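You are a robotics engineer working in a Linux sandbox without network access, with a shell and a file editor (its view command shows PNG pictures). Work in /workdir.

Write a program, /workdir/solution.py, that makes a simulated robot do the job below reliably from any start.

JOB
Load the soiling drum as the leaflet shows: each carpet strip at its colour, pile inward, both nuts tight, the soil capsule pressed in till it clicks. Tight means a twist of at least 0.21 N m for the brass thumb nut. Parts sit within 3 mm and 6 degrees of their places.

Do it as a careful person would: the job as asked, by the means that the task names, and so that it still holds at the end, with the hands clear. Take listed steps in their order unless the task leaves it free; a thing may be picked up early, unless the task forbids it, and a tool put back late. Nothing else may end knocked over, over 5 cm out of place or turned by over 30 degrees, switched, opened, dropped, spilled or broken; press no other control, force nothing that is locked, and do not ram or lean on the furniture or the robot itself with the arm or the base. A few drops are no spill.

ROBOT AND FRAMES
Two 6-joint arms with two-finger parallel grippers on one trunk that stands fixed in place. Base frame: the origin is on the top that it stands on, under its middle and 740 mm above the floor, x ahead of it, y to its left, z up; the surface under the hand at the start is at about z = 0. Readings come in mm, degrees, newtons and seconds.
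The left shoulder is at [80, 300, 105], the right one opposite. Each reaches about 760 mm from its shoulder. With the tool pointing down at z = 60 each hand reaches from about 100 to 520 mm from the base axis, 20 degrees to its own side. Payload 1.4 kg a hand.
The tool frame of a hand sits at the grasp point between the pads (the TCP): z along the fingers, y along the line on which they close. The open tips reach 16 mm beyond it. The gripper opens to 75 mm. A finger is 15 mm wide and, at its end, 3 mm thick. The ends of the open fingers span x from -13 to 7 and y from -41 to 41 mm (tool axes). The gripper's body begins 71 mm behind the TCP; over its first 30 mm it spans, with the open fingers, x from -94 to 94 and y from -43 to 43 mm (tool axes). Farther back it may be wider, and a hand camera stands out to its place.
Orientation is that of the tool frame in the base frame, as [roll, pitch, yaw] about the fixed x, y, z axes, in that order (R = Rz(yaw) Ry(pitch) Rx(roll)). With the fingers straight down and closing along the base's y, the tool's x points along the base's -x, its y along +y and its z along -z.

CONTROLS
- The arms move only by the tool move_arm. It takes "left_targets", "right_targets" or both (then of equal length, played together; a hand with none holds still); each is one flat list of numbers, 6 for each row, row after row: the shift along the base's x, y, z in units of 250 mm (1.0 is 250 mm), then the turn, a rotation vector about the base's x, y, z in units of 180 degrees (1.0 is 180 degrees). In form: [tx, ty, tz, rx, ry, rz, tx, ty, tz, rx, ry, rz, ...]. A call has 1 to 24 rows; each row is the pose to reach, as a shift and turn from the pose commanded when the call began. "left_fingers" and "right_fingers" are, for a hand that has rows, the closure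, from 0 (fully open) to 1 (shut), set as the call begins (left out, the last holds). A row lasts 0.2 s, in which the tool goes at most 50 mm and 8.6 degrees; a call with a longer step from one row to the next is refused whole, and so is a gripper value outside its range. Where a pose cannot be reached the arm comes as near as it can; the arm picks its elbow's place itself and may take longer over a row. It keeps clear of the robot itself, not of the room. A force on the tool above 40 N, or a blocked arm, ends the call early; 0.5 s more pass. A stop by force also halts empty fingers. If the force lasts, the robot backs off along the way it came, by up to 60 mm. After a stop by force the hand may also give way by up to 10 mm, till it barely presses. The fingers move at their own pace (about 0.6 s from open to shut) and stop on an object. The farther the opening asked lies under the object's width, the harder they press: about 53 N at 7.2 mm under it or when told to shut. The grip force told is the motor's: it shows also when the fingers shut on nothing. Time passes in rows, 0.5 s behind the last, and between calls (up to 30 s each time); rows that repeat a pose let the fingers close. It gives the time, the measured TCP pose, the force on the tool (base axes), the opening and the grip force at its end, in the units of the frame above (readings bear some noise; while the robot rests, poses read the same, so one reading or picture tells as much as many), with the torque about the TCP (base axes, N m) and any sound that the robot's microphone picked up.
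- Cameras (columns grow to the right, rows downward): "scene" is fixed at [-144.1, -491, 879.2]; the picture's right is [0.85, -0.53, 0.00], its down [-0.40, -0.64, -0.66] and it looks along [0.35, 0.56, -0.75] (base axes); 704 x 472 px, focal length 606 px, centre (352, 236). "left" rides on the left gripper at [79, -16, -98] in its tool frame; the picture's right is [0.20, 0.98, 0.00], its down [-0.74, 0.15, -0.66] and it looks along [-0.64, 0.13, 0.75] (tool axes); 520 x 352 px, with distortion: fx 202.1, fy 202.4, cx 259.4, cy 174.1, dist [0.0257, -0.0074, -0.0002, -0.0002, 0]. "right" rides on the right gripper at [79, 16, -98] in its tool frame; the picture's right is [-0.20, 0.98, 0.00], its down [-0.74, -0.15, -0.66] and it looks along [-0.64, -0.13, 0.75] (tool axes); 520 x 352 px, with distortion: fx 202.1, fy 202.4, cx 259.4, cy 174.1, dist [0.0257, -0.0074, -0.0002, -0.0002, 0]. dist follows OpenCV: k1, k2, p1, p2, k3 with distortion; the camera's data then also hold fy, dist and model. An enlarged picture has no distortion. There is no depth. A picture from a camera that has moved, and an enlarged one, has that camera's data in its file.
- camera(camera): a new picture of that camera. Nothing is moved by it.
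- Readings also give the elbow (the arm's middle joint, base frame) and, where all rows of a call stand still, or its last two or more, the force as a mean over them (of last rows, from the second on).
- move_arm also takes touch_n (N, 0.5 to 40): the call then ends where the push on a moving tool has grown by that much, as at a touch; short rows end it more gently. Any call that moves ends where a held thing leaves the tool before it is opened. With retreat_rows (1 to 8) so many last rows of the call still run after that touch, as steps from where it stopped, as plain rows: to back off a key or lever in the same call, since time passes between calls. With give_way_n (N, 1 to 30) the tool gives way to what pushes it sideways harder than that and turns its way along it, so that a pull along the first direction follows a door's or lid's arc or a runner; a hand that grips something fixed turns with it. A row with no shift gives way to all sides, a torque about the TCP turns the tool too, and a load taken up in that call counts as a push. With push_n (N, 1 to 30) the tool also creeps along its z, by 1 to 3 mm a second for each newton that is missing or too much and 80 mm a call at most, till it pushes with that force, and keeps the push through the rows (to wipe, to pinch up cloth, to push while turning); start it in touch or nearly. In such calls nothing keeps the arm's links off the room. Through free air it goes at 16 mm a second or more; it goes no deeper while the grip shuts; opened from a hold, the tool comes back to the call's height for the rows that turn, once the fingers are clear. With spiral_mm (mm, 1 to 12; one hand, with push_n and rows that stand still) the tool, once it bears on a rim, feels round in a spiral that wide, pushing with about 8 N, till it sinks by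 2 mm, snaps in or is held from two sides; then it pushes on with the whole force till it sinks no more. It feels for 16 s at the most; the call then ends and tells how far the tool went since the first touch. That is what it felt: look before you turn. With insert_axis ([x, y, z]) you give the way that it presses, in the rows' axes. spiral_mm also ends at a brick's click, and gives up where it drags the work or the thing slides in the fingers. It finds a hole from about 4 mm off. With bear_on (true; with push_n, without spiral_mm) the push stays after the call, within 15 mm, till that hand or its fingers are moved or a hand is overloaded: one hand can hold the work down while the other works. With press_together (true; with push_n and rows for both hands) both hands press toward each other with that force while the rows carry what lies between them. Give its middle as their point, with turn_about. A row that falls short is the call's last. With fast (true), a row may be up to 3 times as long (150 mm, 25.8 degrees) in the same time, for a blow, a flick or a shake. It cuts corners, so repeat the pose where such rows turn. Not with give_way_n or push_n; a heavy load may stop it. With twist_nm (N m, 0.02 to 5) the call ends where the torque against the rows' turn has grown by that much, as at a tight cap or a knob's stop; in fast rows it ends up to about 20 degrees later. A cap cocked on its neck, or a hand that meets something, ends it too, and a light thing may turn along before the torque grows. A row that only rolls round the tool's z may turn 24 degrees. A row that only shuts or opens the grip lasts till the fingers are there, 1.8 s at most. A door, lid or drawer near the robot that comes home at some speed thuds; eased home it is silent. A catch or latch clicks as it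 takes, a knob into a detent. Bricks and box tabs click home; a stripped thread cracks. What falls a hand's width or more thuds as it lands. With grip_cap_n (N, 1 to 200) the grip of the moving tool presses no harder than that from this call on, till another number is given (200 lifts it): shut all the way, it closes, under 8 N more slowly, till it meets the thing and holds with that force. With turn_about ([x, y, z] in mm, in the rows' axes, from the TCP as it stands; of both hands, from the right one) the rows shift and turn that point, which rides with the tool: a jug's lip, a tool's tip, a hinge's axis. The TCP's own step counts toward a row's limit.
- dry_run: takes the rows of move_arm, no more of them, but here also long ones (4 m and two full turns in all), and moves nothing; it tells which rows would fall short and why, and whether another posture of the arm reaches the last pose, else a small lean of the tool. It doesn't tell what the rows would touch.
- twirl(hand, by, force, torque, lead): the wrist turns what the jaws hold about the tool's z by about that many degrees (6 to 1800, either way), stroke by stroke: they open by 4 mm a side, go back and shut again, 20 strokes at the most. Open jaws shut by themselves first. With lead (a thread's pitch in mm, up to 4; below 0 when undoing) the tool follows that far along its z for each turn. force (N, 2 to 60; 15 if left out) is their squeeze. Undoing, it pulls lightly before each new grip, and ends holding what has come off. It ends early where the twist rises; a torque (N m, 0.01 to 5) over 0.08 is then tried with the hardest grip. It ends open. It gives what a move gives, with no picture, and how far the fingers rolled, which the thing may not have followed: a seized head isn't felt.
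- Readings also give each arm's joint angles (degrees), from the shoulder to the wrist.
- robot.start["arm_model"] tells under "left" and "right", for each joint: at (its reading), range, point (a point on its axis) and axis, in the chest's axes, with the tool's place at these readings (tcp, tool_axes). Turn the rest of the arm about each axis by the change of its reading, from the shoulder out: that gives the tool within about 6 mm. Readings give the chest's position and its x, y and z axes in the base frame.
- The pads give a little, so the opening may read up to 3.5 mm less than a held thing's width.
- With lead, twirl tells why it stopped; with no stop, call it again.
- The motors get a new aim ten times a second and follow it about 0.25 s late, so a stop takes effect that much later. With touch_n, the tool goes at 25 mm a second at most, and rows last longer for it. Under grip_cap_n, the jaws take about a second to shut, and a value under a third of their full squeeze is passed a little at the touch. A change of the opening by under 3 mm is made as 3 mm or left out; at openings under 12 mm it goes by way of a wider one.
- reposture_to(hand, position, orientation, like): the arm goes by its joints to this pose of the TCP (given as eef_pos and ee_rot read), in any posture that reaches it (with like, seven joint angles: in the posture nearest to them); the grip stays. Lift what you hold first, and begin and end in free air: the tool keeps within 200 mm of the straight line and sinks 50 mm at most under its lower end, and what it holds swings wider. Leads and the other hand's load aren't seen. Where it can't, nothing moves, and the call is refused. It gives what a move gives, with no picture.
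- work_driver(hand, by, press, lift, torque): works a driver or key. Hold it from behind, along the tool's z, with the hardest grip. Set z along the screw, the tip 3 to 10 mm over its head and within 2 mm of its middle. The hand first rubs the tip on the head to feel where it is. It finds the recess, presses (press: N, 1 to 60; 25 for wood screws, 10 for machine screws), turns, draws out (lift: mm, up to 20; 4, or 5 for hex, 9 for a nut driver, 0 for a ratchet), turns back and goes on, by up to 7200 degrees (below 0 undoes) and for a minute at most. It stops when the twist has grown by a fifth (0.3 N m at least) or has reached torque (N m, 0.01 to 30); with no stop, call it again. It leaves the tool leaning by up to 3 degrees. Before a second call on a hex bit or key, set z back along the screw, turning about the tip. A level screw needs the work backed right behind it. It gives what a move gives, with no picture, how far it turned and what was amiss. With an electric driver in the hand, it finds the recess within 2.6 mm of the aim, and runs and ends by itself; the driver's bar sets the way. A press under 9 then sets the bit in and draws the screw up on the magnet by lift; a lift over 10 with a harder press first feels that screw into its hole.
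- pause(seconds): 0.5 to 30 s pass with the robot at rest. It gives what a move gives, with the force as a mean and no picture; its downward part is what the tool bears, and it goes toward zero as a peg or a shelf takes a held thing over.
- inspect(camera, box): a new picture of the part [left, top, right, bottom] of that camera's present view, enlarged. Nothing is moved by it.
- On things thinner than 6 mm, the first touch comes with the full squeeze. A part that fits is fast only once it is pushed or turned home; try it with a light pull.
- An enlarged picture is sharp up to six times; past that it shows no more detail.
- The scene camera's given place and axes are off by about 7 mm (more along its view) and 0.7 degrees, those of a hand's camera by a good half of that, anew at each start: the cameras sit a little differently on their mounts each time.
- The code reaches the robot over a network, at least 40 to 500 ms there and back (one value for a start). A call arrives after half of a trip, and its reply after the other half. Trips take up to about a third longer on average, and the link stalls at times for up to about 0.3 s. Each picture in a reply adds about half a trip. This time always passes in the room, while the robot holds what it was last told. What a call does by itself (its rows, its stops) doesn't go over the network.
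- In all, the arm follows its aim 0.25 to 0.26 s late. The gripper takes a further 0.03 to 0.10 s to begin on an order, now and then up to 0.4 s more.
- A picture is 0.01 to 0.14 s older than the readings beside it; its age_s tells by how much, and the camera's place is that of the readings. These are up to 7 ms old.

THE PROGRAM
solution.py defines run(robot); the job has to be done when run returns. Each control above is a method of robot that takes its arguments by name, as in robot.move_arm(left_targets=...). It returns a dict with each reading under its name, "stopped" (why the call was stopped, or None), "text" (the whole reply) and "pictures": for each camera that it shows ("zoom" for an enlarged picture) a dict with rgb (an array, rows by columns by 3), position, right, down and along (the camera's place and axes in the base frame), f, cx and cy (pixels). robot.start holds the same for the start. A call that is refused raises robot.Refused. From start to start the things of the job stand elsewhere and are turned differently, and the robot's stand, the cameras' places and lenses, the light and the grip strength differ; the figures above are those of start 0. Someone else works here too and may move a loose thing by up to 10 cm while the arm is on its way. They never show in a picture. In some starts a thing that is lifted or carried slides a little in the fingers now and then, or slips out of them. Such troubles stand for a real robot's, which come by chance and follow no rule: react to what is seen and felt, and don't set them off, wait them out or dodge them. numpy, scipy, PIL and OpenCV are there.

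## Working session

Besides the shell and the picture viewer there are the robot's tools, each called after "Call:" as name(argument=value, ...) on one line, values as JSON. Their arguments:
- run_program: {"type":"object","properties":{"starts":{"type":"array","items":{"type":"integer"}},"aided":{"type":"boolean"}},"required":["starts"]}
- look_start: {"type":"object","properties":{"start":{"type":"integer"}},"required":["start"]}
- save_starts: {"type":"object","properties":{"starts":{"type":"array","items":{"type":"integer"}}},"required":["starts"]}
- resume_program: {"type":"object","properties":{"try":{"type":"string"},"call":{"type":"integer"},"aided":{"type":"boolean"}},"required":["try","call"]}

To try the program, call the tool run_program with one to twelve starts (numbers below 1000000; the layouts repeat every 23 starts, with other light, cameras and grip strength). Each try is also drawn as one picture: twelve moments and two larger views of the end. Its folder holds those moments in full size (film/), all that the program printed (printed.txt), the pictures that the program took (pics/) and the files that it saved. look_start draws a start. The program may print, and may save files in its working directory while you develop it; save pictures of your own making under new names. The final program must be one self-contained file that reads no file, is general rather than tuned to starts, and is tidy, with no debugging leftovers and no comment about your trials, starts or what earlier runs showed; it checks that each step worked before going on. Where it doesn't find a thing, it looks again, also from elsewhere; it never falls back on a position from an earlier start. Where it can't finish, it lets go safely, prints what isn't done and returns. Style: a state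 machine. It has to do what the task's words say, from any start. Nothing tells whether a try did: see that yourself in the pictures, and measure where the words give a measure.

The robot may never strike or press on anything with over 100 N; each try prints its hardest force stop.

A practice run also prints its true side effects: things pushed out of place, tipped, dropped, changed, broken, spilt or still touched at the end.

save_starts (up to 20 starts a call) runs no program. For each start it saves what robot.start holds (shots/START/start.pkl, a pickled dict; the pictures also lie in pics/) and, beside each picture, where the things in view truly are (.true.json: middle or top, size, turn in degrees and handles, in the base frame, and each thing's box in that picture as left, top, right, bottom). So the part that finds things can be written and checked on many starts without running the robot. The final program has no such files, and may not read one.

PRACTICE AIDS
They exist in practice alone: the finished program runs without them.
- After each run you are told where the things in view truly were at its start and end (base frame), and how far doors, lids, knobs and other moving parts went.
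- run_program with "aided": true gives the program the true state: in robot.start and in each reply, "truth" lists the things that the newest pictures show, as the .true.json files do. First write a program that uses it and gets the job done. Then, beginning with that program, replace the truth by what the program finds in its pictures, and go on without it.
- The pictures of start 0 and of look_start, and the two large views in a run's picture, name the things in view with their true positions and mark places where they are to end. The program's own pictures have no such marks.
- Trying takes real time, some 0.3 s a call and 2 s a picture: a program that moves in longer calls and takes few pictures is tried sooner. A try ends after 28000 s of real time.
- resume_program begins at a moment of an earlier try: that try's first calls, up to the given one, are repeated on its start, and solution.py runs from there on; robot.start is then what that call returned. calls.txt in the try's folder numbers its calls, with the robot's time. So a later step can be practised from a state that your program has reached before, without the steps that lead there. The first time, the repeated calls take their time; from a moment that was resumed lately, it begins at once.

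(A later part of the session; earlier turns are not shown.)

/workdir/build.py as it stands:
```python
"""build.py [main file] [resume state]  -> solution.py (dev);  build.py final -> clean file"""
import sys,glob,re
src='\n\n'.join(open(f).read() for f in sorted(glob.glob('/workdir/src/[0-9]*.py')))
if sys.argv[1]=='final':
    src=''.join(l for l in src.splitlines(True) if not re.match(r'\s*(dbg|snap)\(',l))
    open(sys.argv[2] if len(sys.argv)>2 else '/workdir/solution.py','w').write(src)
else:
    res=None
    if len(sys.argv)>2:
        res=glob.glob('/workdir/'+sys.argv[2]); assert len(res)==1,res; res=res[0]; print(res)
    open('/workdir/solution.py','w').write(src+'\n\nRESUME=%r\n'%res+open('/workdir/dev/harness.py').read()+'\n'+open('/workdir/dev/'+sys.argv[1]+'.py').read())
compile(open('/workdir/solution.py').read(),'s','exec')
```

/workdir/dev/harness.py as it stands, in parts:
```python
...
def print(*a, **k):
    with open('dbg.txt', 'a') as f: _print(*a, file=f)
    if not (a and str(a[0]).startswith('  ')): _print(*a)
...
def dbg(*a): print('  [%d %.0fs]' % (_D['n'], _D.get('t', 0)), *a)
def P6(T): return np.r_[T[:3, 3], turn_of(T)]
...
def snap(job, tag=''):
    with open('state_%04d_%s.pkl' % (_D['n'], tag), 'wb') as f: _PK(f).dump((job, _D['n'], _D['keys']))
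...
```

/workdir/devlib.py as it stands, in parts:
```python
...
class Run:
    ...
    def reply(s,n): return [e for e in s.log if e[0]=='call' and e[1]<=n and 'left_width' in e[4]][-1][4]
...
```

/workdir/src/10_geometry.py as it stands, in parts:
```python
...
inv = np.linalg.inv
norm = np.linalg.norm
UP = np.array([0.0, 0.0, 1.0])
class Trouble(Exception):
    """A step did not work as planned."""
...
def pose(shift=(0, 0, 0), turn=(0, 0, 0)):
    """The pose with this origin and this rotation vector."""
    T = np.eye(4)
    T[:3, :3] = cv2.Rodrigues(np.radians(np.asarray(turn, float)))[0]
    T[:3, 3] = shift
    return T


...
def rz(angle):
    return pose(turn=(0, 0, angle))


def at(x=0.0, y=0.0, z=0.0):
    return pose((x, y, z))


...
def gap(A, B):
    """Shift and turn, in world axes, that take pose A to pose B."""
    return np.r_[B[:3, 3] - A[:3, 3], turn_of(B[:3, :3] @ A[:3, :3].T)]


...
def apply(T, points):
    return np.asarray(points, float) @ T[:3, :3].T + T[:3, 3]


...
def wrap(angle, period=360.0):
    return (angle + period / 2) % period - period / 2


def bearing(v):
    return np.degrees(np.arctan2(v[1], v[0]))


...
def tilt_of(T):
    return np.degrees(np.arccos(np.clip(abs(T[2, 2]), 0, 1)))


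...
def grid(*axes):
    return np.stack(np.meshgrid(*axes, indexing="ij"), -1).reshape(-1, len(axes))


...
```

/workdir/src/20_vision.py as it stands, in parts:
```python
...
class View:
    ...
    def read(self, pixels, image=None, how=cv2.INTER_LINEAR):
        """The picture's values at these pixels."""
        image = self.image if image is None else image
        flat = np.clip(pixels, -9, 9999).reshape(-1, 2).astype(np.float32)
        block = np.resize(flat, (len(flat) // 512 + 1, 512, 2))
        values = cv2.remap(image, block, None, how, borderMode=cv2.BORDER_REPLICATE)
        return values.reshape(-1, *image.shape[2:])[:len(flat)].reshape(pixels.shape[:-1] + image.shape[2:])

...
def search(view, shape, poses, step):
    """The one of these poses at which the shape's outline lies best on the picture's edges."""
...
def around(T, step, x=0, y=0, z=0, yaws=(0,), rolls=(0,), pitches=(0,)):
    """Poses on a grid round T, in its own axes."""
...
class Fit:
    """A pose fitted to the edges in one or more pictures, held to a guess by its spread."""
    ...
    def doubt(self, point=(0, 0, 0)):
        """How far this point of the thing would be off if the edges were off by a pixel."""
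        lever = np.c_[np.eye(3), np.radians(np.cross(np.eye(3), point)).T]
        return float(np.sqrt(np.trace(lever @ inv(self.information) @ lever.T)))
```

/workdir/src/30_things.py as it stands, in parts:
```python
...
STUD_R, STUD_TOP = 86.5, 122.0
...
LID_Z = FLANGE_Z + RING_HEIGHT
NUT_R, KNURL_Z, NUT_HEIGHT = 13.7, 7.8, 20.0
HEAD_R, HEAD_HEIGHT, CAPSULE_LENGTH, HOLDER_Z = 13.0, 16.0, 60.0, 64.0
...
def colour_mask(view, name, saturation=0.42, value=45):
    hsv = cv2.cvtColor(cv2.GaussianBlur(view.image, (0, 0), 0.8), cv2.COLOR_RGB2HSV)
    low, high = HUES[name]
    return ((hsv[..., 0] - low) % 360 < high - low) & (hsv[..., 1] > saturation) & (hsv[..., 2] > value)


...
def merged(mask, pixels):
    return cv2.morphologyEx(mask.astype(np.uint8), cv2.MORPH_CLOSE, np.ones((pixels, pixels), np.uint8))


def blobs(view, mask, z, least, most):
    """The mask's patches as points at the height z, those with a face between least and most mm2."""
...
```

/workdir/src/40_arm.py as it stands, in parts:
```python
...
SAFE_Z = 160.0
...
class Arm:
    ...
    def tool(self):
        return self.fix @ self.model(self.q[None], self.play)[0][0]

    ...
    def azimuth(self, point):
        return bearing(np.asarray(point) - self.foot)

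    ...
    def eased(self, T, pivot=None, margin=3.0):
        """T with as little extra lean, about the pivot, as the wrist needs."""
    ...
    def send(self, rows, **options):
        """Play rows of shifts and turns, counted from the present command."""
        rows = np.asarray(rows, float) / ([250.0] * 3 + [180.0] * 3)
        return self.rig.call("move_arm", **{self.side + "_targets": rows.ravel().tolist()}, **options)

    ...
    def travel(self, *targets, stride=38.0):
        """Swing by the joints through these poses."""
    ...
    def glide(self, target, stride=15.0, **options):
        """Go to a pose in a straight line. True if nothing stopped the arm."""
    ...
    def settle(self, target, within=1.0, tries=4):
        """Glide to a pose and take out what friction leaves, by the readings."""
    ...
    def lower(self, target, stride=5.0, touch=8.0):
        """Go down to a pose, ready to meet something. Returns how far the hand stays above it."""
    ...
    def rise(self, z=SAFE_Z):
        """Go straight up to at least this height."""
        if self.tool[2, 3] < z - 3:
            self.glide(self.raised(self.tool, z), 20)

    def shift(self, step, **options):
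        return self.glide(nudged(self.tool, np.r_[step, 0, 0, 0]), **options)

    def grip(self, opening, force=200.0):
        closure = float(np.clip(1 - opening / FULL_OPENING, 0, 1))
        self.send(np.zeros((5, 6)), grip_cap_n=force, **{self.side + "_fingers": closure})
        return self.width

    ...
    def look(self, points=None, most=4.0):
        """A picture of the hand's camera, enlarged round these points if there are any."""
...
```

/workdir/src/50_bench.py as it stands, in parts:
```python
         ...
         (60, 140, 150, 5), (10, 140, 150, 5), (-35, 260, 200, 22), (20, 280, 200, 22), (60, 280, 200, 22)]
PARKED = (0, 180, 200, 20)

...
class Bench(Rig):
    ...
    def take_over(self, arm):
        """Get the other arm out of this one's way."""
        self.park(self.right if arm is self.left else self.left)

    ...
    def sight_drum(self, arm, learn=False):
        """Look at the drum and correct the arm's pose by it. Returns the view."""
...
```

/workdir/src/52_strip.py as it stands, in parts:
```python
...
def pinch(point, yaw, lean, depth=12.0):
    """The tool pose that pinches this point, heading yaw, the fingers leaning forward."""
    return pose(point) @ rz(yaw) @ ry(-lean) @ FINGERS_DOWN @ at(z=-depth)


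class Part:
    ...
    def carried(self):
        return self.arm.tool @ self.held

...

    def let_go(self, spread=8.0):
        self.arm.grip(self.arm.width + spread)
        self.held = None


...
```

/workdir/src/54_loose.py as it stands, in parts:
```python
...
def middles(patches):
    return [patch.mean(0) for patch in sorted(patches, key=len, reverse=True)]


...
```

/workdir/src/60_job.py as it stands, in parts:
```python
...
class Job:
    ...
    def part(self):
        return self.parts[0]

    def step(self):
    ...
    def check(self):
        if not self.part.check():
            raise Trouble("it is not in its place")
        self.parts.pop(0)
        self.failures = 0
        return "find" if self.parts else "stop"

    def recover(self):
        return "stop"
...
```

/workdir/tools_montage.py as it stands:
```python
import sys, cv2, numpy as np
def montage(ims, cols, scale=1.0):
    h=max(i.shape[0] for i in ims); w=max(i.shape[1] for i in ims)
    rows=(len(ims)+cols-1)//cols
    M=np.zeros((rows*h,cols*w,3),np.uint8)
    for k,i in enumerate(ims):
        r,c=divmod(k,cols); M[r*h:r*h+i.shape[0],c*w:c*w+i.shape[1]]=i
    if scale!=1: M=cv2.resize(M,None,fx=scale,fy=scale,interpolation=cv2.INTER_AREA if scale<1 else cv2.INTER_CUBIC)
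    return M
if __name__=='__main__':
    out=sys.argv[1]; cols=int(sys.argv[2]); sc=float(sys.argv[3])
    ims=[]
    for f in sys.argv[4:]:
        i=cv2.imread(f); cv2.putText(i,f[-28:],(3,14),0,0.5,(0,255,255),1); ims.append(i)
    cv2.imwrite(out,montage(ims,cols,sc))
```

```bash
cd /workdir && cat runs/021_start2/dbg.txt | grep -v '] stopped in' | cut -c1-170
```

```text
  [418 681s] q [ 93. -94.] [ -1.11   0.88 106.83   0.05   0.93] [ 0.5 -0.4  0.2] [-0.09, -0.13, 0.0] 27.1 18.1
  [420 683s] nut [ -0.19   0.47 101.98  -0.73  -0.31  -0.  ] 0.6847826086956522
  [420 683s] [([295.0, 197.0, 114.0], 148.0, {'tilt': 0})]
  [422 687s] [ 0.31  1.03  0.1  -0.11  0.2   0.69]
  [424 694s] q [ 94. -94.] [ -1.19  -0.03 105.56  -0.34   0.79] [ 1.9 -1.1  0.1] [0.11, 0.18, -0.01] 25.7 17.3
  [426 696s] nut [ -0.08   0.4  101.95  -0.17  -0.36   0.  ] 0.6956521739130435
  [426 696s] [([295.0, 197.0, 113.0], -58.0, {'tilt': 0})]
  [428 700s] [-0.3   0.86  0.38 -0.3   0.23  0.09]
  [430 707s] q [ 95. -94.] [ -0.54   1.02 105.92   0.19   0.77] [ 1.6 -0.7 -0.3] [0.01, 0.07, 0.02] 27.1 14.6
  [432 709s] nut [ -0.03   0.43 101.42  -0.09   0.14  -0.  ] 0.717391304347826
  [432 709s] [([295.0, 197.0, 112.0], 92.0, {'tilt': 0})]
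  [433 712s] [ 0.36 -0.59  0.44 -0.02  0.68 -0.  ]
   [435] stopped: stopped in row 10 (left hand): the torque grew by the amount asked; the commanded pose is now the measured one
  [435 718s] q [ 94. -60.] [ -1.21  -2.05 106.5   -0.41   1.86] [-0.6  1.7 -0.2] [-0.12, 0.05, -0.12] 25.4 15.6
  [437 720s] nut [ -0.17   0.01 100.66   0.12   0.05  -0.  ] 0.6847826086956522
  [437 720s] [([295.0, 197.0, 112.0], -68.0, {'tilt': 0})]
  [439 724s] [ 0.25 -0.07  0.06 -0.1   0.19  0.32]
  [442 729s] 87.7 [-0.17, -0.21, 0.15] None
  [444 731s] 78.2 [-0.26, -0.24, 0.28] None
  [446 733s] 70.1 [-0.07, 0.04, 0.42] None
  [448 735s] nut [ -0.36  -0.49 100.87  -0.02  -0.99   0.  ] 0.7282608695652174
  [448 735s] [([295.0, 197.0, 112.0], -96.0, {'tilt': 0})]
real 138 s cpu 1 s calls 448 robot 735 s
```

```bash
cd /workdir && cat > t6.py <<'E'
from devlib import *
r=Run('021_start2')
for e in r.log:
    if e[0]=='call' and e[1] in (421,423,424,435,441):
        rows=np.array(e[3]['left_targets']).reshape(-1,6)
        print(e[1],len(rows),norm(rows[:,3:],axis=1)*180,{k:v for k,v in e[3].items() if 'targets' not in k}); print('   ',' | '.join(l for l in e[4]['text'].splitlines() if not l.startswith(('right','chest','truth')))[:700])
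E
python3 t6.py
```

```text
421 11 [ 20.79  41.57  62.36  83.15 103.93 124.72 145.5  166.29 187.08 207.86 207.86] {}
    t: 686.1 | left_eef_pos: [293.6, 193.4, 129.4] | left_ee_rot: [179.7, -2.6, -99.8] | left_wrist_force: [0.6, 0.4, 1.0] | left_torque: [0.0, -0.02, 0.03] | left_width: 36.2 | left_gripper_force: 0.1 | left_joint angles: [13.0, -4.9, 0.0, 108.7, 76.3, 87.4, 93.2] | left_elbow: [57.9, 301.2, 368.1] | left joints allow a turn about the tool's z of: [230.0, -20.0]
423 5 [0. 0. 0. 0. 0.] {'grip_cap_n': 15, 'left_fingers': 1.0}
    t: 689.6 | left_eef_pos: [294.0, 194.8, 128.2] | left_ee_rot: [-179.4, -1.9, -99.3] | left_wrist_force: [1.2, -0.3, 1.1] | left_mean force: [0.16, 0.1, 0.53] | left_torque: [-0.04, 0.16, -0.01] | left_width: 25.7 | left_gripper_force: 17.6 | left_joint angles: [13.1, -5.8, 0.0, 109.7, 75.3, 88.1, 93.8] | left_elbow: [54.0, 301.1, 368.1] | left joints allow a turn about the tool's z of: [230.0, -20.0]
424 11 [ 20.79  41.57  62.36  83.15 103.93 124.72 145.51 166.29 187.08 207.87 207.87] {'twist_nm': 0.1}
    t: 693.7 | left_eef_pos: [294.3, 190.9, 126.4] | left_ee_rot: [178.6, 2.4, 52.5] | left_wrist_force: [1.9, -1.1, 0.1] | left_torque: [0.11, 0.18, -0.01] | left_width: 25.7 | left_gripper_force: 17.3 | left_joint angles: [33.1, -5.4, 0.0, 109.1, 75.1, 87.5, -94.4] | left_elbow: [56.0, 302.9, 368.0] | left joints allow a turn about the tool's z of: [20.0, -230.0]
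435 11 [ 20.8   41.59  62.39  83.18 103.98 124.77 145.57 166.36 187.16 207.95 207.95] {'twist_nm': 0.1}
    t: 718.4 | left_eef_pos: [295.2, 190.1, 126.7] | left_ee_rot: [-179.2, 2.6, 88.4] | left_wrist_force: [-0.6, 1.7, -0.2] | left_torque: [-0.12, 0.05, -0.12] | left_width: 25.4 | left_gripper_force: 15.6 | left_joint angles: [31.7, 1.1, 0.0, 102.7, 75.6, 87.3, -59.9] | left_elbow: [80.9, 287.0, 368.9] | left joints allow a turn about the tool's z of: [50.0, -190.0] | stopped in row 10 (left hand): the torque grew by the amount asked; the commanded pose is now the measured one
441 2 [10. 10.] {}
    t: 727.5 | left_eef_pos: [293.2, 193.5, 128.1] | left_ee_rot: [-179.4, -1.8, -105.6] | left_wrist_force: [-1.8, 0.2, -1.2] | left_torque: [-0.13, -0.24, 0.16] | left_width: 25.4 | left_gripper_force: 60.2 | left_joint angles: [13.5, -4.6, 0.0, 108.6, 75.4, 88.2, 87.9] | left_elbow: [59.0, 299.9, 368.0] | left joints allow a turn about the tool's z of: [220.0, -30.0]
```

```bash
cd /workdir && cat > src/56_fasten.py <<'E'
class Nut(LoosePart):
    widths = (23, 30)
    shape = staticmethod(nut_shape)
    size = 20.0
    opening = 46.0
    SEAT_Z = LID_Z + 8
    SWING = 110.0
    RUNNING_GRIP, SNUG, TIGHT, PROOF = 15.0, 0.1, 0.3, 0.26

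    def __init__(self, bench, way):
        super().__init__(bench, bench.left)
        self.name = "thumb nut %d" % (1 + (way < 0))
        self.way = way

    @property
    def stud(self):
        return self.bench.drum @ at(0, self.way * STUD_R)

    def spots(self, view):
        return middles(blobs(view, merged(colour_mask(view, "yellow", 0.4), 3), NUT_HEIGHT / 2, 300, 1300))

    def grasps(self):
        middle = apply(self.lying, UP * (KNURL_Z + NUT_HEIGHT) / 2)
        for lean, roll in grid((8, 0, 16, 24, 32, 40), (0, 30, -30, 60, -60, 90, -90)):
            yield pinch(middle, self.arm.azimuth(middle) + roll, lean, 8)

    def measure(self):
        """See how the nut sits in the fingers."""
        guess = self.carried
        view = self.arm.look(apply(guess, grid((-22, 22), (-22, 22), (0, 25))))
        start = search(view, nut_shape, around(guess, 1, 5, 2, 5), 1.0)
        fit = Fit([(view, nut_shape)], guess, (2, 1, 2, 1.5, 2, 0.1), (1.5, 1, 0.5), start, 5)
        dbg('held', P6(inv(guess) @ fit.T), round(fit.share, 2), fit.doubt(), self.arm.width)
        if fit.share < 0.4:
            raise Trouble("it is not seen in the hand")
        self.held = inv(self.arm.tool) @ fit.T

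    def over(self, z, aside=(0, 0)):
        """The tool pose that has the nut's foot at the height z on the stud's axis."""
        foot = apply(self.stud, (*aside, z))
        yaw = self.arm.azimuth(foot) - 30 * self.way
        nut = pose(foot) @ rz(yaw - bearing(-inv(self.held)[:3, 0]))
        return self.arm.eased(nut @ inv(self.held), foot, 1.0)

    def place(self):
        arm = self.arm
        arm.rise(SAFE_Z + 10)
        arm.travel(self.over(STUD_TOP + 28))
        self.bench.sight_drum(arm)
        self.measure()
        self.insert(STUD_TOP, 10)
        self.measure()
        dbg('now', P6(inv(self.stud) @ self.carried))
        if self.carried[2, 3] > STUD_TOP - 6:
            raise Trouble("it does not go onto its stud")
        arm.lower(self.over(self.SEAT_Z + 5), 3)
        self.let_go(10)

    def grip_pose(self, roll, rise=0.0):
        """The fingers upright round the knurl, turned by roll from straight ahead."""
        middle = apply(self.stud, UP * (self.SEAT_Z + 16 + rise))
        return self.arm.eased(pinch(middle, self.arm.azimuth(middle) + roll, 0, 8), middle, 0.5)

    def height(self):
        """The height of the nut's foot on its stud, or None."""
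        guess = self.stud @ at(z=self.SEAT_Z + 4)
        view = self.arm.look(apply(guess, grid((-25, 25), (-25, 25), (-5, 35))))
        start = search(view, nut_shape, around(guess, 1, 1, 1, 10), 1.0)
        fit = Fit([(view, nut_shape)], guess, (0.5, 0.5, 10, 2, 2, 0.1), (1.5, 1, 0.5), start, 5)
        off = inv(self.stud) @ fit.T
        dbg('nut', P6(off), round(fit.share, 2))
        return off[2, 3] if fit.share > 0.45 and norm(off[:2, 3]) < 2.5 else None

    def check(self):
        arm = self.arm
        self.bench.take_over(arm)
        arm.rise()
        arm.travel(self.grip_pose(-30 * self.way, 36))
        arm.grip(self.opening)
        self.bench.sight_drum(arm)
        return self.height() is not None

    def take_hold(self, force):
        """Open, turn back as far as the wrist goes, and shut round the knurl."""
        arm = self.arm
        arm.grip(37)
        target = self.grip_pose(self.SWING)
        arm.roll((bearing(-arm.tool[:3, 0]) - bearing(-target[:3, 0]) - 30) % 360 - 330)
        arm.settle(target, 1.2, 2)
        dbg('hold', gap(target, arm.tool), tilt_of(arm.tool))
        if not self.widths[0] < arm.grip(0, force) < self.widths[1]:
            raise Trouble("the grip missed")

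    def secure(self):
        """Run the nut down with a light grip, tighten it with a hard one, and prove the twist with a new grip."""
        arm = self.arm
        arm.settle(self.grip_pose(-30 * self.way), 2, 2)
        for stroke in range(16):
            self.take_hold(self.RUNNING_GRIP)
            if stroke < 2:
                arm.shift(-UP * 3)
            turned = arm.roll(2 * self.SWING, twist_nm=self.SNUG)
            dbg('stroke', turned, P6(inv(self.stud) @ arm.tool)[:3], self.bench.reply['left_torque'])
            if self.bench.reply["stopped"] or (stroke > 9 and stroke % 2):
                if self.tighten():
                    break
        else:
            raise Trouble("it does not get tight")
        arm.grip(self.opening)
        arm.shift(UP * 30)
        height = self.height()
        if height is None or height > self.SEAT_Z + 2.5:
            raise Trouble("it is not down on the lid")

    def tighten(self):
        """True if the nut withstands the proof twist."""
        for twist, most in ((self.TIGHT, 66), (self.PROOF, 21)):
            self.take_hold(200.0)
            turned = self.arm.roll(most, 3, twist_nm=twist)
            dbg('tighten', twist, turned, self.bench.reply['left_torque'], self.bench.reply['stopped'])
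            if "torque" not in (self.bench.reply["stopped"] or ""):
                return False
        return True


class Capsule(LoosePart):
    name = "soil capsule"
    widths = (21, 29)
    shape = staticmethod(capsule_shape)
    size = 22.0
    level = HOLDER_Z
    opening = 46.0
    MOUTH_Z = LID_Z + 34
    SHANK = CAPSULE_LENGTH - HEAD_HEIGHT

    def __init__(self, bench):
        super().__init__(bench, bench.left)
        self.bore = None
        self.clicked = False

    def spots(self, view):
        return middles(blobs(view, colour_mask(view, "green", 0.4, 25), HOLDER_Z - HEAD_HEIGHT / 2, 300, 1300))

    def grasps(self):
        middle = apply(self.lying, -UP * HEAD_HEIGHT / 2)
        for lean, roll in grid((14, 22, 30), (0, 30, -30, 60, -60)):
            yield pinch(middle, self.arm.azimuth(middle) + roll, lean, 10)

    def pick(self):
        super().pick()
        self.arm.shift(UP * 40)

    def measure(self):
        guess = self.carried
        view = self.arm.look(apply(guess, grid((-22, 22), (-22, 22), (5, -65))))
        start = search(view, capsule_shape, around(guess, 1, 5, 2, 5), 1.0)
        fit = Fit([(view, capsule_shape)], guess, (2, 1, 2, 1, 1, 0.1), (1.5, 1, 0.5), start, 5)
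        dbg('held', P6(inv(guess) @ fit.T), round(fit.share, 2), fit.doubt(), self.arm.width)
        if fit.share < 0.4:
            raise Trouble("it is not seen in the hand")
        self.held = inv(self.arm.tool) @ fit.T

    def over(self, z, aside=(0, 0)):
        """The tool pose that has the capsule's foot at the height z on the bore's axis."""
        foot = apply(self.bore, (*aside, 0)) * (1, 1, 0) + UP * z
        capsule = pose(foot + UP * CAPSULE_LENGTH) @ rz(self.arm.azimuth(foot) - bearing(-inv(self.held)[:3, 0]))
        return self.arm.eased(capsule @ inv(self.held), foot, 1.0)

    def place(self):
        arm = self.arm
        self.bore = self.bench.drum @ at(z=LID_Z)
        arm.rise(215)
        arm.travel(self.over(self.MOUTH_Z + 14))
        self.bench.sight_drum(arm)
        view = arm.look(apply(self.bore, grid((-30, 30), (-30, 30), (0, 40))))
        fit = Fit([(view, knob_shape)], self.bore, (1.5, 1.5, 0.3, 0.1, 0.1, 0.1), (2, 1, 0.5))
        dbg('bore', P6(inv(self.bore) @ fit.T), fit.share)
        if fit.share > 0.5:
            self.bore = fit.T
        self.measure()
        self.insert(self.MOUTH_Z, 12)
        snap(JOB[0], 'entered')
        lag = arm.lower(self.over(self.MOUTH_Z - self.SHANK), 4)
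        dbg('lag', lag, arm.force)
        self.measure()
        for k in range(10):
            arm.shift(-UP * 4, stride=2)
            dbg(P6(inv(self.bench.drum) @ self.carried), arm.force, self.bench.reply['left_torque'])
            if "click" in self.bench.reply["text"]:
                break
        self.let_go(12)
        arm.shift(UP * 30)

    def check(self):
        self.arm.look()
        return True
E
python3 - <<'E'
p='/workdir/src/52_strip.py'; s=open(p).read()
s=s.replace('''    def let_go(self, spread=8.0):''','''    def insert(self, mouth, depth, hover=4.0):
        """Bring the part's foot from over the height mouth to depth below it, feeling round if it is held up."""
        arm = self.arm
        arm.glide(self.over(mouth + hover + 4))
        arm.settle(self.over(mouth + hover), 0.6, 3)
        dbg('aim', gap(self.over(mouth + hover), arm.tool))
        lag = arm.lower(self.over(mouth - depth), 3, 6)
        dbg('lag', lag, arm.force)
        if lag > depth / 2:
            height = arm.tool[2, 3]
            for aside in ((2, 0), (0, 2), (-2, 0), (0, -2), (3, 2), (-2, 3), (-3, -2), (2, -3)):
                arm.glide(self.over(mouth - 4, aside))
                dbg('wiggle', gap(self.over(mouth), arm.tool), arm.force)
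                if arm.tool[2, 3] < height - 2.5:
                    break
            lag = arm.lower(self.over(mouth - depth), 3, 6)
            dbg('lag', lag, arm.force)
        return lag < depth / 2

    def secure(self):
        """Make the part fast in its place."""

    def let_go(self, spread=8.0):''')
open(p,'w').write(s)
p='/workdir/src/40_arm.py'; s=open(p).read()
s=s.replace('''    def grip(self, opening''','''    def roll(self, angle, stride=22.0, **options):
        """Turn about the tool's z, clockwise seen from behind. Returns how far the hand turned."""
        count, before = int(abs(angle) / stride) + 1, self.reading
        steps = [*range(1, count + 1), count]
        self.send([np.r_[0, 0, 0, before[:3, 2] * angle * i / count] for i in steps], **options)
        return wrap(bearing((inv(before) @ self.reading)[:3, 0]) - angle / 2) + angle / 2

    def grip(self, opening''')
open(p,'w').write(s)
p='/workdir/src/50_bench.py'; s=open(p).read()
s=s.replace("PARKED = (0, 180, 200, 20)","PARKED = (-20, 180, 200, 20)")
open(p,'w').write(s)
p='/workdir/src/60_job.py'; s=open(p).read()
s=s.replace('''            raise Trouble("it is not in its place")
''','''            raise Trouble("it is not in its place")
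        return "secure"

    def secure(self):
        self.part.secure()
''')
open(p,'w').write(s)
E
cat > dev/m5.py <<'E'
JOB=[]
def main(job):
    b=job.bench; JOB.append(job)
    b.left.rise()
    job.parts=[Nut(b,-1),Capsule(b)]; job.state='find'
    while job.state != "end":
        job.step()
E
python3 - <<'E'
import pickle
E
sed -i 's/^def main(job):\n//' dev/m5.py; ls runs/021_start2/state*; python3 - <<'E'
s=open('/workdir/dev/m5.py').read()
s=s.replace("    b.left.rise()\n","    dbg(Nut(b,1).tighten()); b.left.grip(46); b.left.shift(UP*30); b.left.rise(); dbg(b.left.chain.limits.T)\n")
open('/workdir/dev/m5.py','w').write(s)
E
python3 build.py m5 'runs/021_start2/state_*tight*'
```

```text
runs/021_start2/state_0439_tight.pkl
/workdir/runs/021_start2/state_0439_tight.pkl
```

```bash
cd /workdir && ls && wc -l src/*.py dev/*.py && cat src/56_fasten.py
```

```text
build.py
cams5.pkl
dev
devlib.py
drumfit.py
kin.py
lib0.py
m1.py
m2.py
m3.py
m4.py
m5.py
pics
runs
shots
solution.py
src
start0
t1.py
t2.py
t3.py
t4.py
t5.py
t6.py
tools_montage.py
v
vis0.py
  101 src/10_geometry.py
  236 src/20_vision.py
  241 src/30_things.py
  304 src/40_arm.py
  130 src/50_bench.py
  172 src/52_strip.py
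  306 src/54_loose.py
  196 src/56_fasten.py
   79 src/60_job.py
    3 dev/all.py
   74 dev/harness.py
   37 dev/m1.py
   50 dev/m2.py
    6 dev/m3.py
    4 dev/m4.py
    7 dev/m5.py
   33 dev/m6.py
 1979 total
class Nut(LoosePart):
    widths = (23, 30)
    shape = staticmethod(nut_shape)
    size = 20.0
    opening = 46.0
    SEAT_Z = LID_Z + 8
    SWING = 110.0
    RUNNING_GRIP, SNUG, TIGHT, PROOF = 15.0, 0.1, 0.3, 0.26

    def __init__(self, bench, way):
        super().__init__(bench, bench.left)
        self.name = "thumb nut %d" % (1 + (way < 0))
        self.way = way

    @property
    def stud(self):
        return self.bench.drum @ at(0, self.way * STUD_R)

    def spots(self, view):
        return middles(blobs(view, merged(colour_mask(view, "yellow", 0.4), 3), NUT_HEIGHT / 2, 300, 1300))

    def grasps(self):
        middle = apply(self.lying, UP * (KNURL_Z + NUT_HEIGHT) / 2)
        for lean, roll in grid((8, 0, 16, 24, 32, 40), (0, 30, -30, 60, -60, 90, -90)):
            yield pinch(middle, self.arm.azimuth(middle) + roll, lean, 8)

    def measure(self):
        """See how the nut sits in the fingers."""
        guess = self.carried
        view = self.arm.look(apply(guess, grid((-22, 22), (-22, 22), (0, 25))))
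        start = search(view, nut_shape, around(guess, 1, 5, 2, 5), 1.0)
        fit = Fit([(view, nut_shape)], guess, (2, 1, 2, 1.5, 2, 0.1), (1.5, 1, 0.5), start, 5)
        dbg('held', P6(inv(guess) @ fit.T), round(fit.share, 2), fit.doubt(), self.arm.width)
        if fit.share < 0.4:
            raise Trouble("it is not seen in the hand")
        self.held = inv(self.arm.tool) @ fit.T

    def over(self, z, aside=(0, 0)):
        """The tool pose that has the nut's foot at the height z on the stud's axis."""
        foot = apply(self.stud, (*aside, z))
        yaw = self.arm.azimuth(foot) - 30 * self.way
        nut = pose(foot) @ rz(yaw - bearing(-inv(self.held)[:3, 0]))
        return self.arm.eased(nut @ inv(self.held), foot, 1.0)

    def place(self):
        arm = self.arm
        arm.rise(SAFE_Z + 10)
        arm.travel(self.over(STUD_TOP + 28))
        self.bench.sight_drum(arm)
        self.measure()
        self.insert(STUD_TOP, 10)
        self.measure()
        dbg('now', P6(inv(self.stud) @ self.carried))
        if self.carried[2, 3] > STUD_TOP - 6:
            raise Trouble("it does not go onto its stud")
        arm.lower(self.over(self.SEAT_Z + 5), 3)
        self.let_go(10)

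    def grip_pose(self, roll, rise=0.0):
        """The fingers upright round the knurl, turned by roll from straight ahead."""
        middle = apply(self.stud, UP * (self.SEAT_Z + 16 + rise))
        return self.arm.eased(pinch(middle, self.arm.azimuth(middle) + roll, 0, 8), middle, 0.5)

    def height(self):
        """The height of the nut's foot on its stud, or None."""
        guess = self.stud @ at(z=self.SEAT_Z + 4)
        view = self.arm.look(apply(guess, grid((-25, 25), (-25, 25), (-5, 35))))
        start = search(view, nut_shape, around(guess, 1, 1, 1, 10), 1.0)
        fit = Fit([(view, nut_shape)], guess, (0.5, 0.5, 10, 2, 2, 0.1), (1.5, 1, 0.5), start, 5)
        off = inv(self.stud) @ fit.T
        dbg('nut', P6(off), round(fit.share, 2))
        return off[2, 3] if fit.share > 0.45 and norm(off[:2, 3]) < 2.5 else None

    def check(self):
        arm = self.arm
        self.bench.take_over(arm)
        arm.rise()
        arm.travel(self.grip_pose(-30 * self.way, 36))
        arm.grip(self.opening)
        self.bench.sight_drum(arm)
        return self.height() is not None

    def take_hold(self, force):
        """Open, turn back as far as the wrist goes, and shut round the knurl."""
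        arm = self.arm
        arm.grip(37)
        target = self.grip_pose(self.SWING)
        arm.roll((bearing(-arm.tool[:3, 0]) - bearing(-target[:3, 0]) - 30) % 360 - 330)
        arm.settle(target, 1.2, 2)
        dbg('hold', gap(target, arm.tool), tilt_of(arm.tool))
        if not self.widths[0] < arm.grip(0, force) < self.widths[1]:
            raise Trouble("the grip missed")

    def secure(self):
        """Run the nut down with a light grip, tighten it with a hard one, and prove the twist with a new grip."""
        arm = self.arm
        arm.settle(self.grip_pose(-30 * self.way), 2, 2)
        for stroke in range(16):
            self.take_hold(self.RUNNING_GRIP)
            if stroke < 2:
                arm.shift(-UP * 3)
            turned = arm.roll(2 * self.SWING, twist_nm=self.SNUG)
            dbg('stroke', turned, P6(inv(self.stud) @ arm.tool)[:3], self.bench.reply['left_torque'])
            if self.bench.reply["stopped"] or (stroke > 9 and stroke % 2):
                if self.tighten():
                    break
        else:
            raise Trouble("it does not get tight")
        arm.grip(self.opening)
        arm.shift(UP * 30)
        height = self.height()
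        if height is None or height > self.SEAT_Z + 2.5:
            raise Trouble("it is not down on the lid")

    def tighten(self):
        """True if the nut withstands the proof twist."""
        for twist, most in ((self.TIGHT, 66), (self.PROOF, 21)):
            self.take_hold(200.0)
            turned = self.arm.roll(most, 3, twist_nm=twist)
            dbg('tighten', twist, turned, self.bench.reply['left_torque'], self.bench.reply['stopped'])
            if "torque" not in (self.bench.reply["stopped"] or ""):
                return False
        return True


class Capsule(LoosePart):
    name = "soil capsule"
    widths = (21, 29)
    shape = staticmethod(capsule_shape)
    size = 22.0
    level = HOLDER_Z
    opening = 46.0
    MOUTH_Z = LID_Z + 34
    SHANK = CAPSULE_LENGTH - HEAD_HEIGHT

    def __init__(self, bench):
        super().__init__(bench, bench.left)
        self.bore = None
        self.clicked = False

    def spots(self, view):
        return middles(blobs(view, colour_mask(view, "green", 0.4, 25), HOLDER_Z - HEAD_HEIGHT / 2, 300, 1300))

    def grasps(self):
        middle = apply(self.lying, -UP * HEAD_HEIGHT / 2)
        for lean, roll in grid((14, 22, 30), (0, 30, -30, 60, -60)):
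            yield pinch(middle, self.arm.azimuth(middle) + roll, lean, 10)

    def pick(self):
        super().pick()
        self.arm.shift(UP * 40)

    def measure(self):
        guess = self.carried
        view = self.arm.look(apply(guess, grid((-22, 22), (-22, 22), (5, -65))))
        start = search(view, capsule_shape, around(guess, 1, 5, 2, 5), 1.0)
        fit = Fit([(view, capsule_shape)], guess, (2, 1, 2, 1, 1, 0.1), (1.5, 1, 0.5), start, 5)
        dbg('held', P6(inv(guess) @ fit.T), round(fit.share, 2), fit.doubt(), self.arm.width)
        if fit.share < 0.4:
            raise Trouble("it is not seen in the hand")
        self.held = inv(self.arm.tool) @ fit.T

    def over(self, z, aside=(0, 0)):
        """The tool pose that has the capsule's foot at the height z on the bore's axis."""
        foot = apply(self.bore, (*aside, 0)) * (1, 1, 0) + UP * z
        capsule = pose(foot + UP * CAPSULE_LENGTH) @ rz(self.arm.azimuth(foot) - bearing(-inv(self.held)[:3, 0]))
        return self.arm.eased(capsule @ inv(self.held), foot, 1.0)

    def place(self):
        arm = self.arm
        self.bore = self.bench.drum @ at(z=LID_Z)
        arm.rise(215)
        arm.travel(self.over(self.MOUTH_Z + 14))
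        self.bench.sight_drum(arm)
        view = arm.look(apply(self.bore, grid((-30, 30), (-30, 30), (0, 40))))
        fit = Fit([(view, knob_shape)], self.bore, (1.5, 1.5, 0.3, 0.1, 0.1, 0.1), (2, 1, 0.5))
        dbg('bore', P6(inv(self.bore) @ fit.T), fit.share)
        if fit.share > 0.5:
            self.bore = fit.T
        self.measure()
        self.insert(self.MOUTH_Z, 12)
        snap(JOB[0], 'entered')
        lag = arm.lower(self.over(self.MOUTH_Z - self.SHANK), 4)
        dbg('lag', lag, arm.force)
        self.measure()
        for k in range(10):
            arm.shift(-UP * 4, stride=2)
            dbg(P6(inv(self.bench.drum) @ self.carried), arm.force, self.bench.reply['left_torque'])
            if "click" in self.bench.reply["text"]:
                break
        self.let_go(12)
        arm.shift(UP * 30)

    def check(self):
        self.arm.look()
        return True
```

Call:
resume_program(try="021_start2", call=439)

```text
start 2: the program ran to its end; ended at 780 s after 32 calls; force stops 0; side effects: so nut1 is still touched; picture: runs/022_start2/film.png
truly, at the start (base frame, mm): cream carpet strip middle [312.0, 285.0, 48.0], turned -90.0 degrees; red carpet strip middle [312.0, 375.0, 48.0], turned -90.0 degrees; cream carpet strip middle [358.0, 285.0, 48.0], turned -90.0 degrees; red carpet strip middle [358.0, 375.0, 48.0], turned -90.0 degrees; cream carpet strip middle [404.0, 285.0, 48.0], turned -90.0 degrees; red carpet strip middle [404.0, 375.0, 48.0], turned -90.0 degrees; studded tumbler middle [121.0, -130.0, 19.0], turned -123.0 degrees; orange seal ring middle [265.0, 565.0, 8.0], turned -104.0 degrees; clear drum lid middle [367.0, -151.0, 17.0], turned -89.0 degrees; brass thumb nut middle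 [157.0, 48.0, 10.0], turned -60.0 degrees; brass thumb nut middle [207.0, -136.0, 10.0], turned -109.0 degrees; soil capsule middle [240.0, 440.0, 34.0], turned -90.0 degrees; notebook middle [575.0, -370.0, 7.0], turned -86.0 degrees; soiling drum middle [295.0, 110.0, 61.0], turned -90.0 degrees; leaflet middle [585.0, 111.0, 133.0], turned -90.0 degrees
truly, at the end (base frame, mm): cream carpet strip middle [269.0, 66.0, 49.0], turned 150.0 degrees; red carpet strip middle [244.0, 111.0, 49.0], turned 90.0 degrees; cream carpet strip middle [270.0, 155.0, 49.0], turned 30.0 degrees; red carpet strip middle [321.0, 66.0, 49.0], turned -150.0 degrees; cream carpet strip middle [346.0, 110.0, 49.0], turned -90.0 degrees; red carpet strip middle [320.0, 154.0, 49.0], turned -30.0 degrees; studded tumbler middle [296.0, 113.0, 25.0], turned -135.0 degrees; orange seal ring middle [296.0, 110.0, 86.0], turned 170.0 degrees; clear drum lid middle [296.0, 109.0, 111.0], turned -90.0 degrees; brass thumb nut middle [295.0, 197.0, 112.0], turned -85.0 degrees; brass thumb nut middle [227.0, 374.0, 191.0], turned -16.0 degrees; soil capsule middle [240.0, 440.0, 34.0], turned -90.0 degrees; soiling drum middle [295.0, 110.0, 61.0], turned -90.0 degrees; notebook middle [575.0, -370.0, 7.0], turned -86.0 degrees
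thumb nut 2, place: the drum is not seen clearly
real 116 s cpu 2 s calls 471 robot 780 s
```

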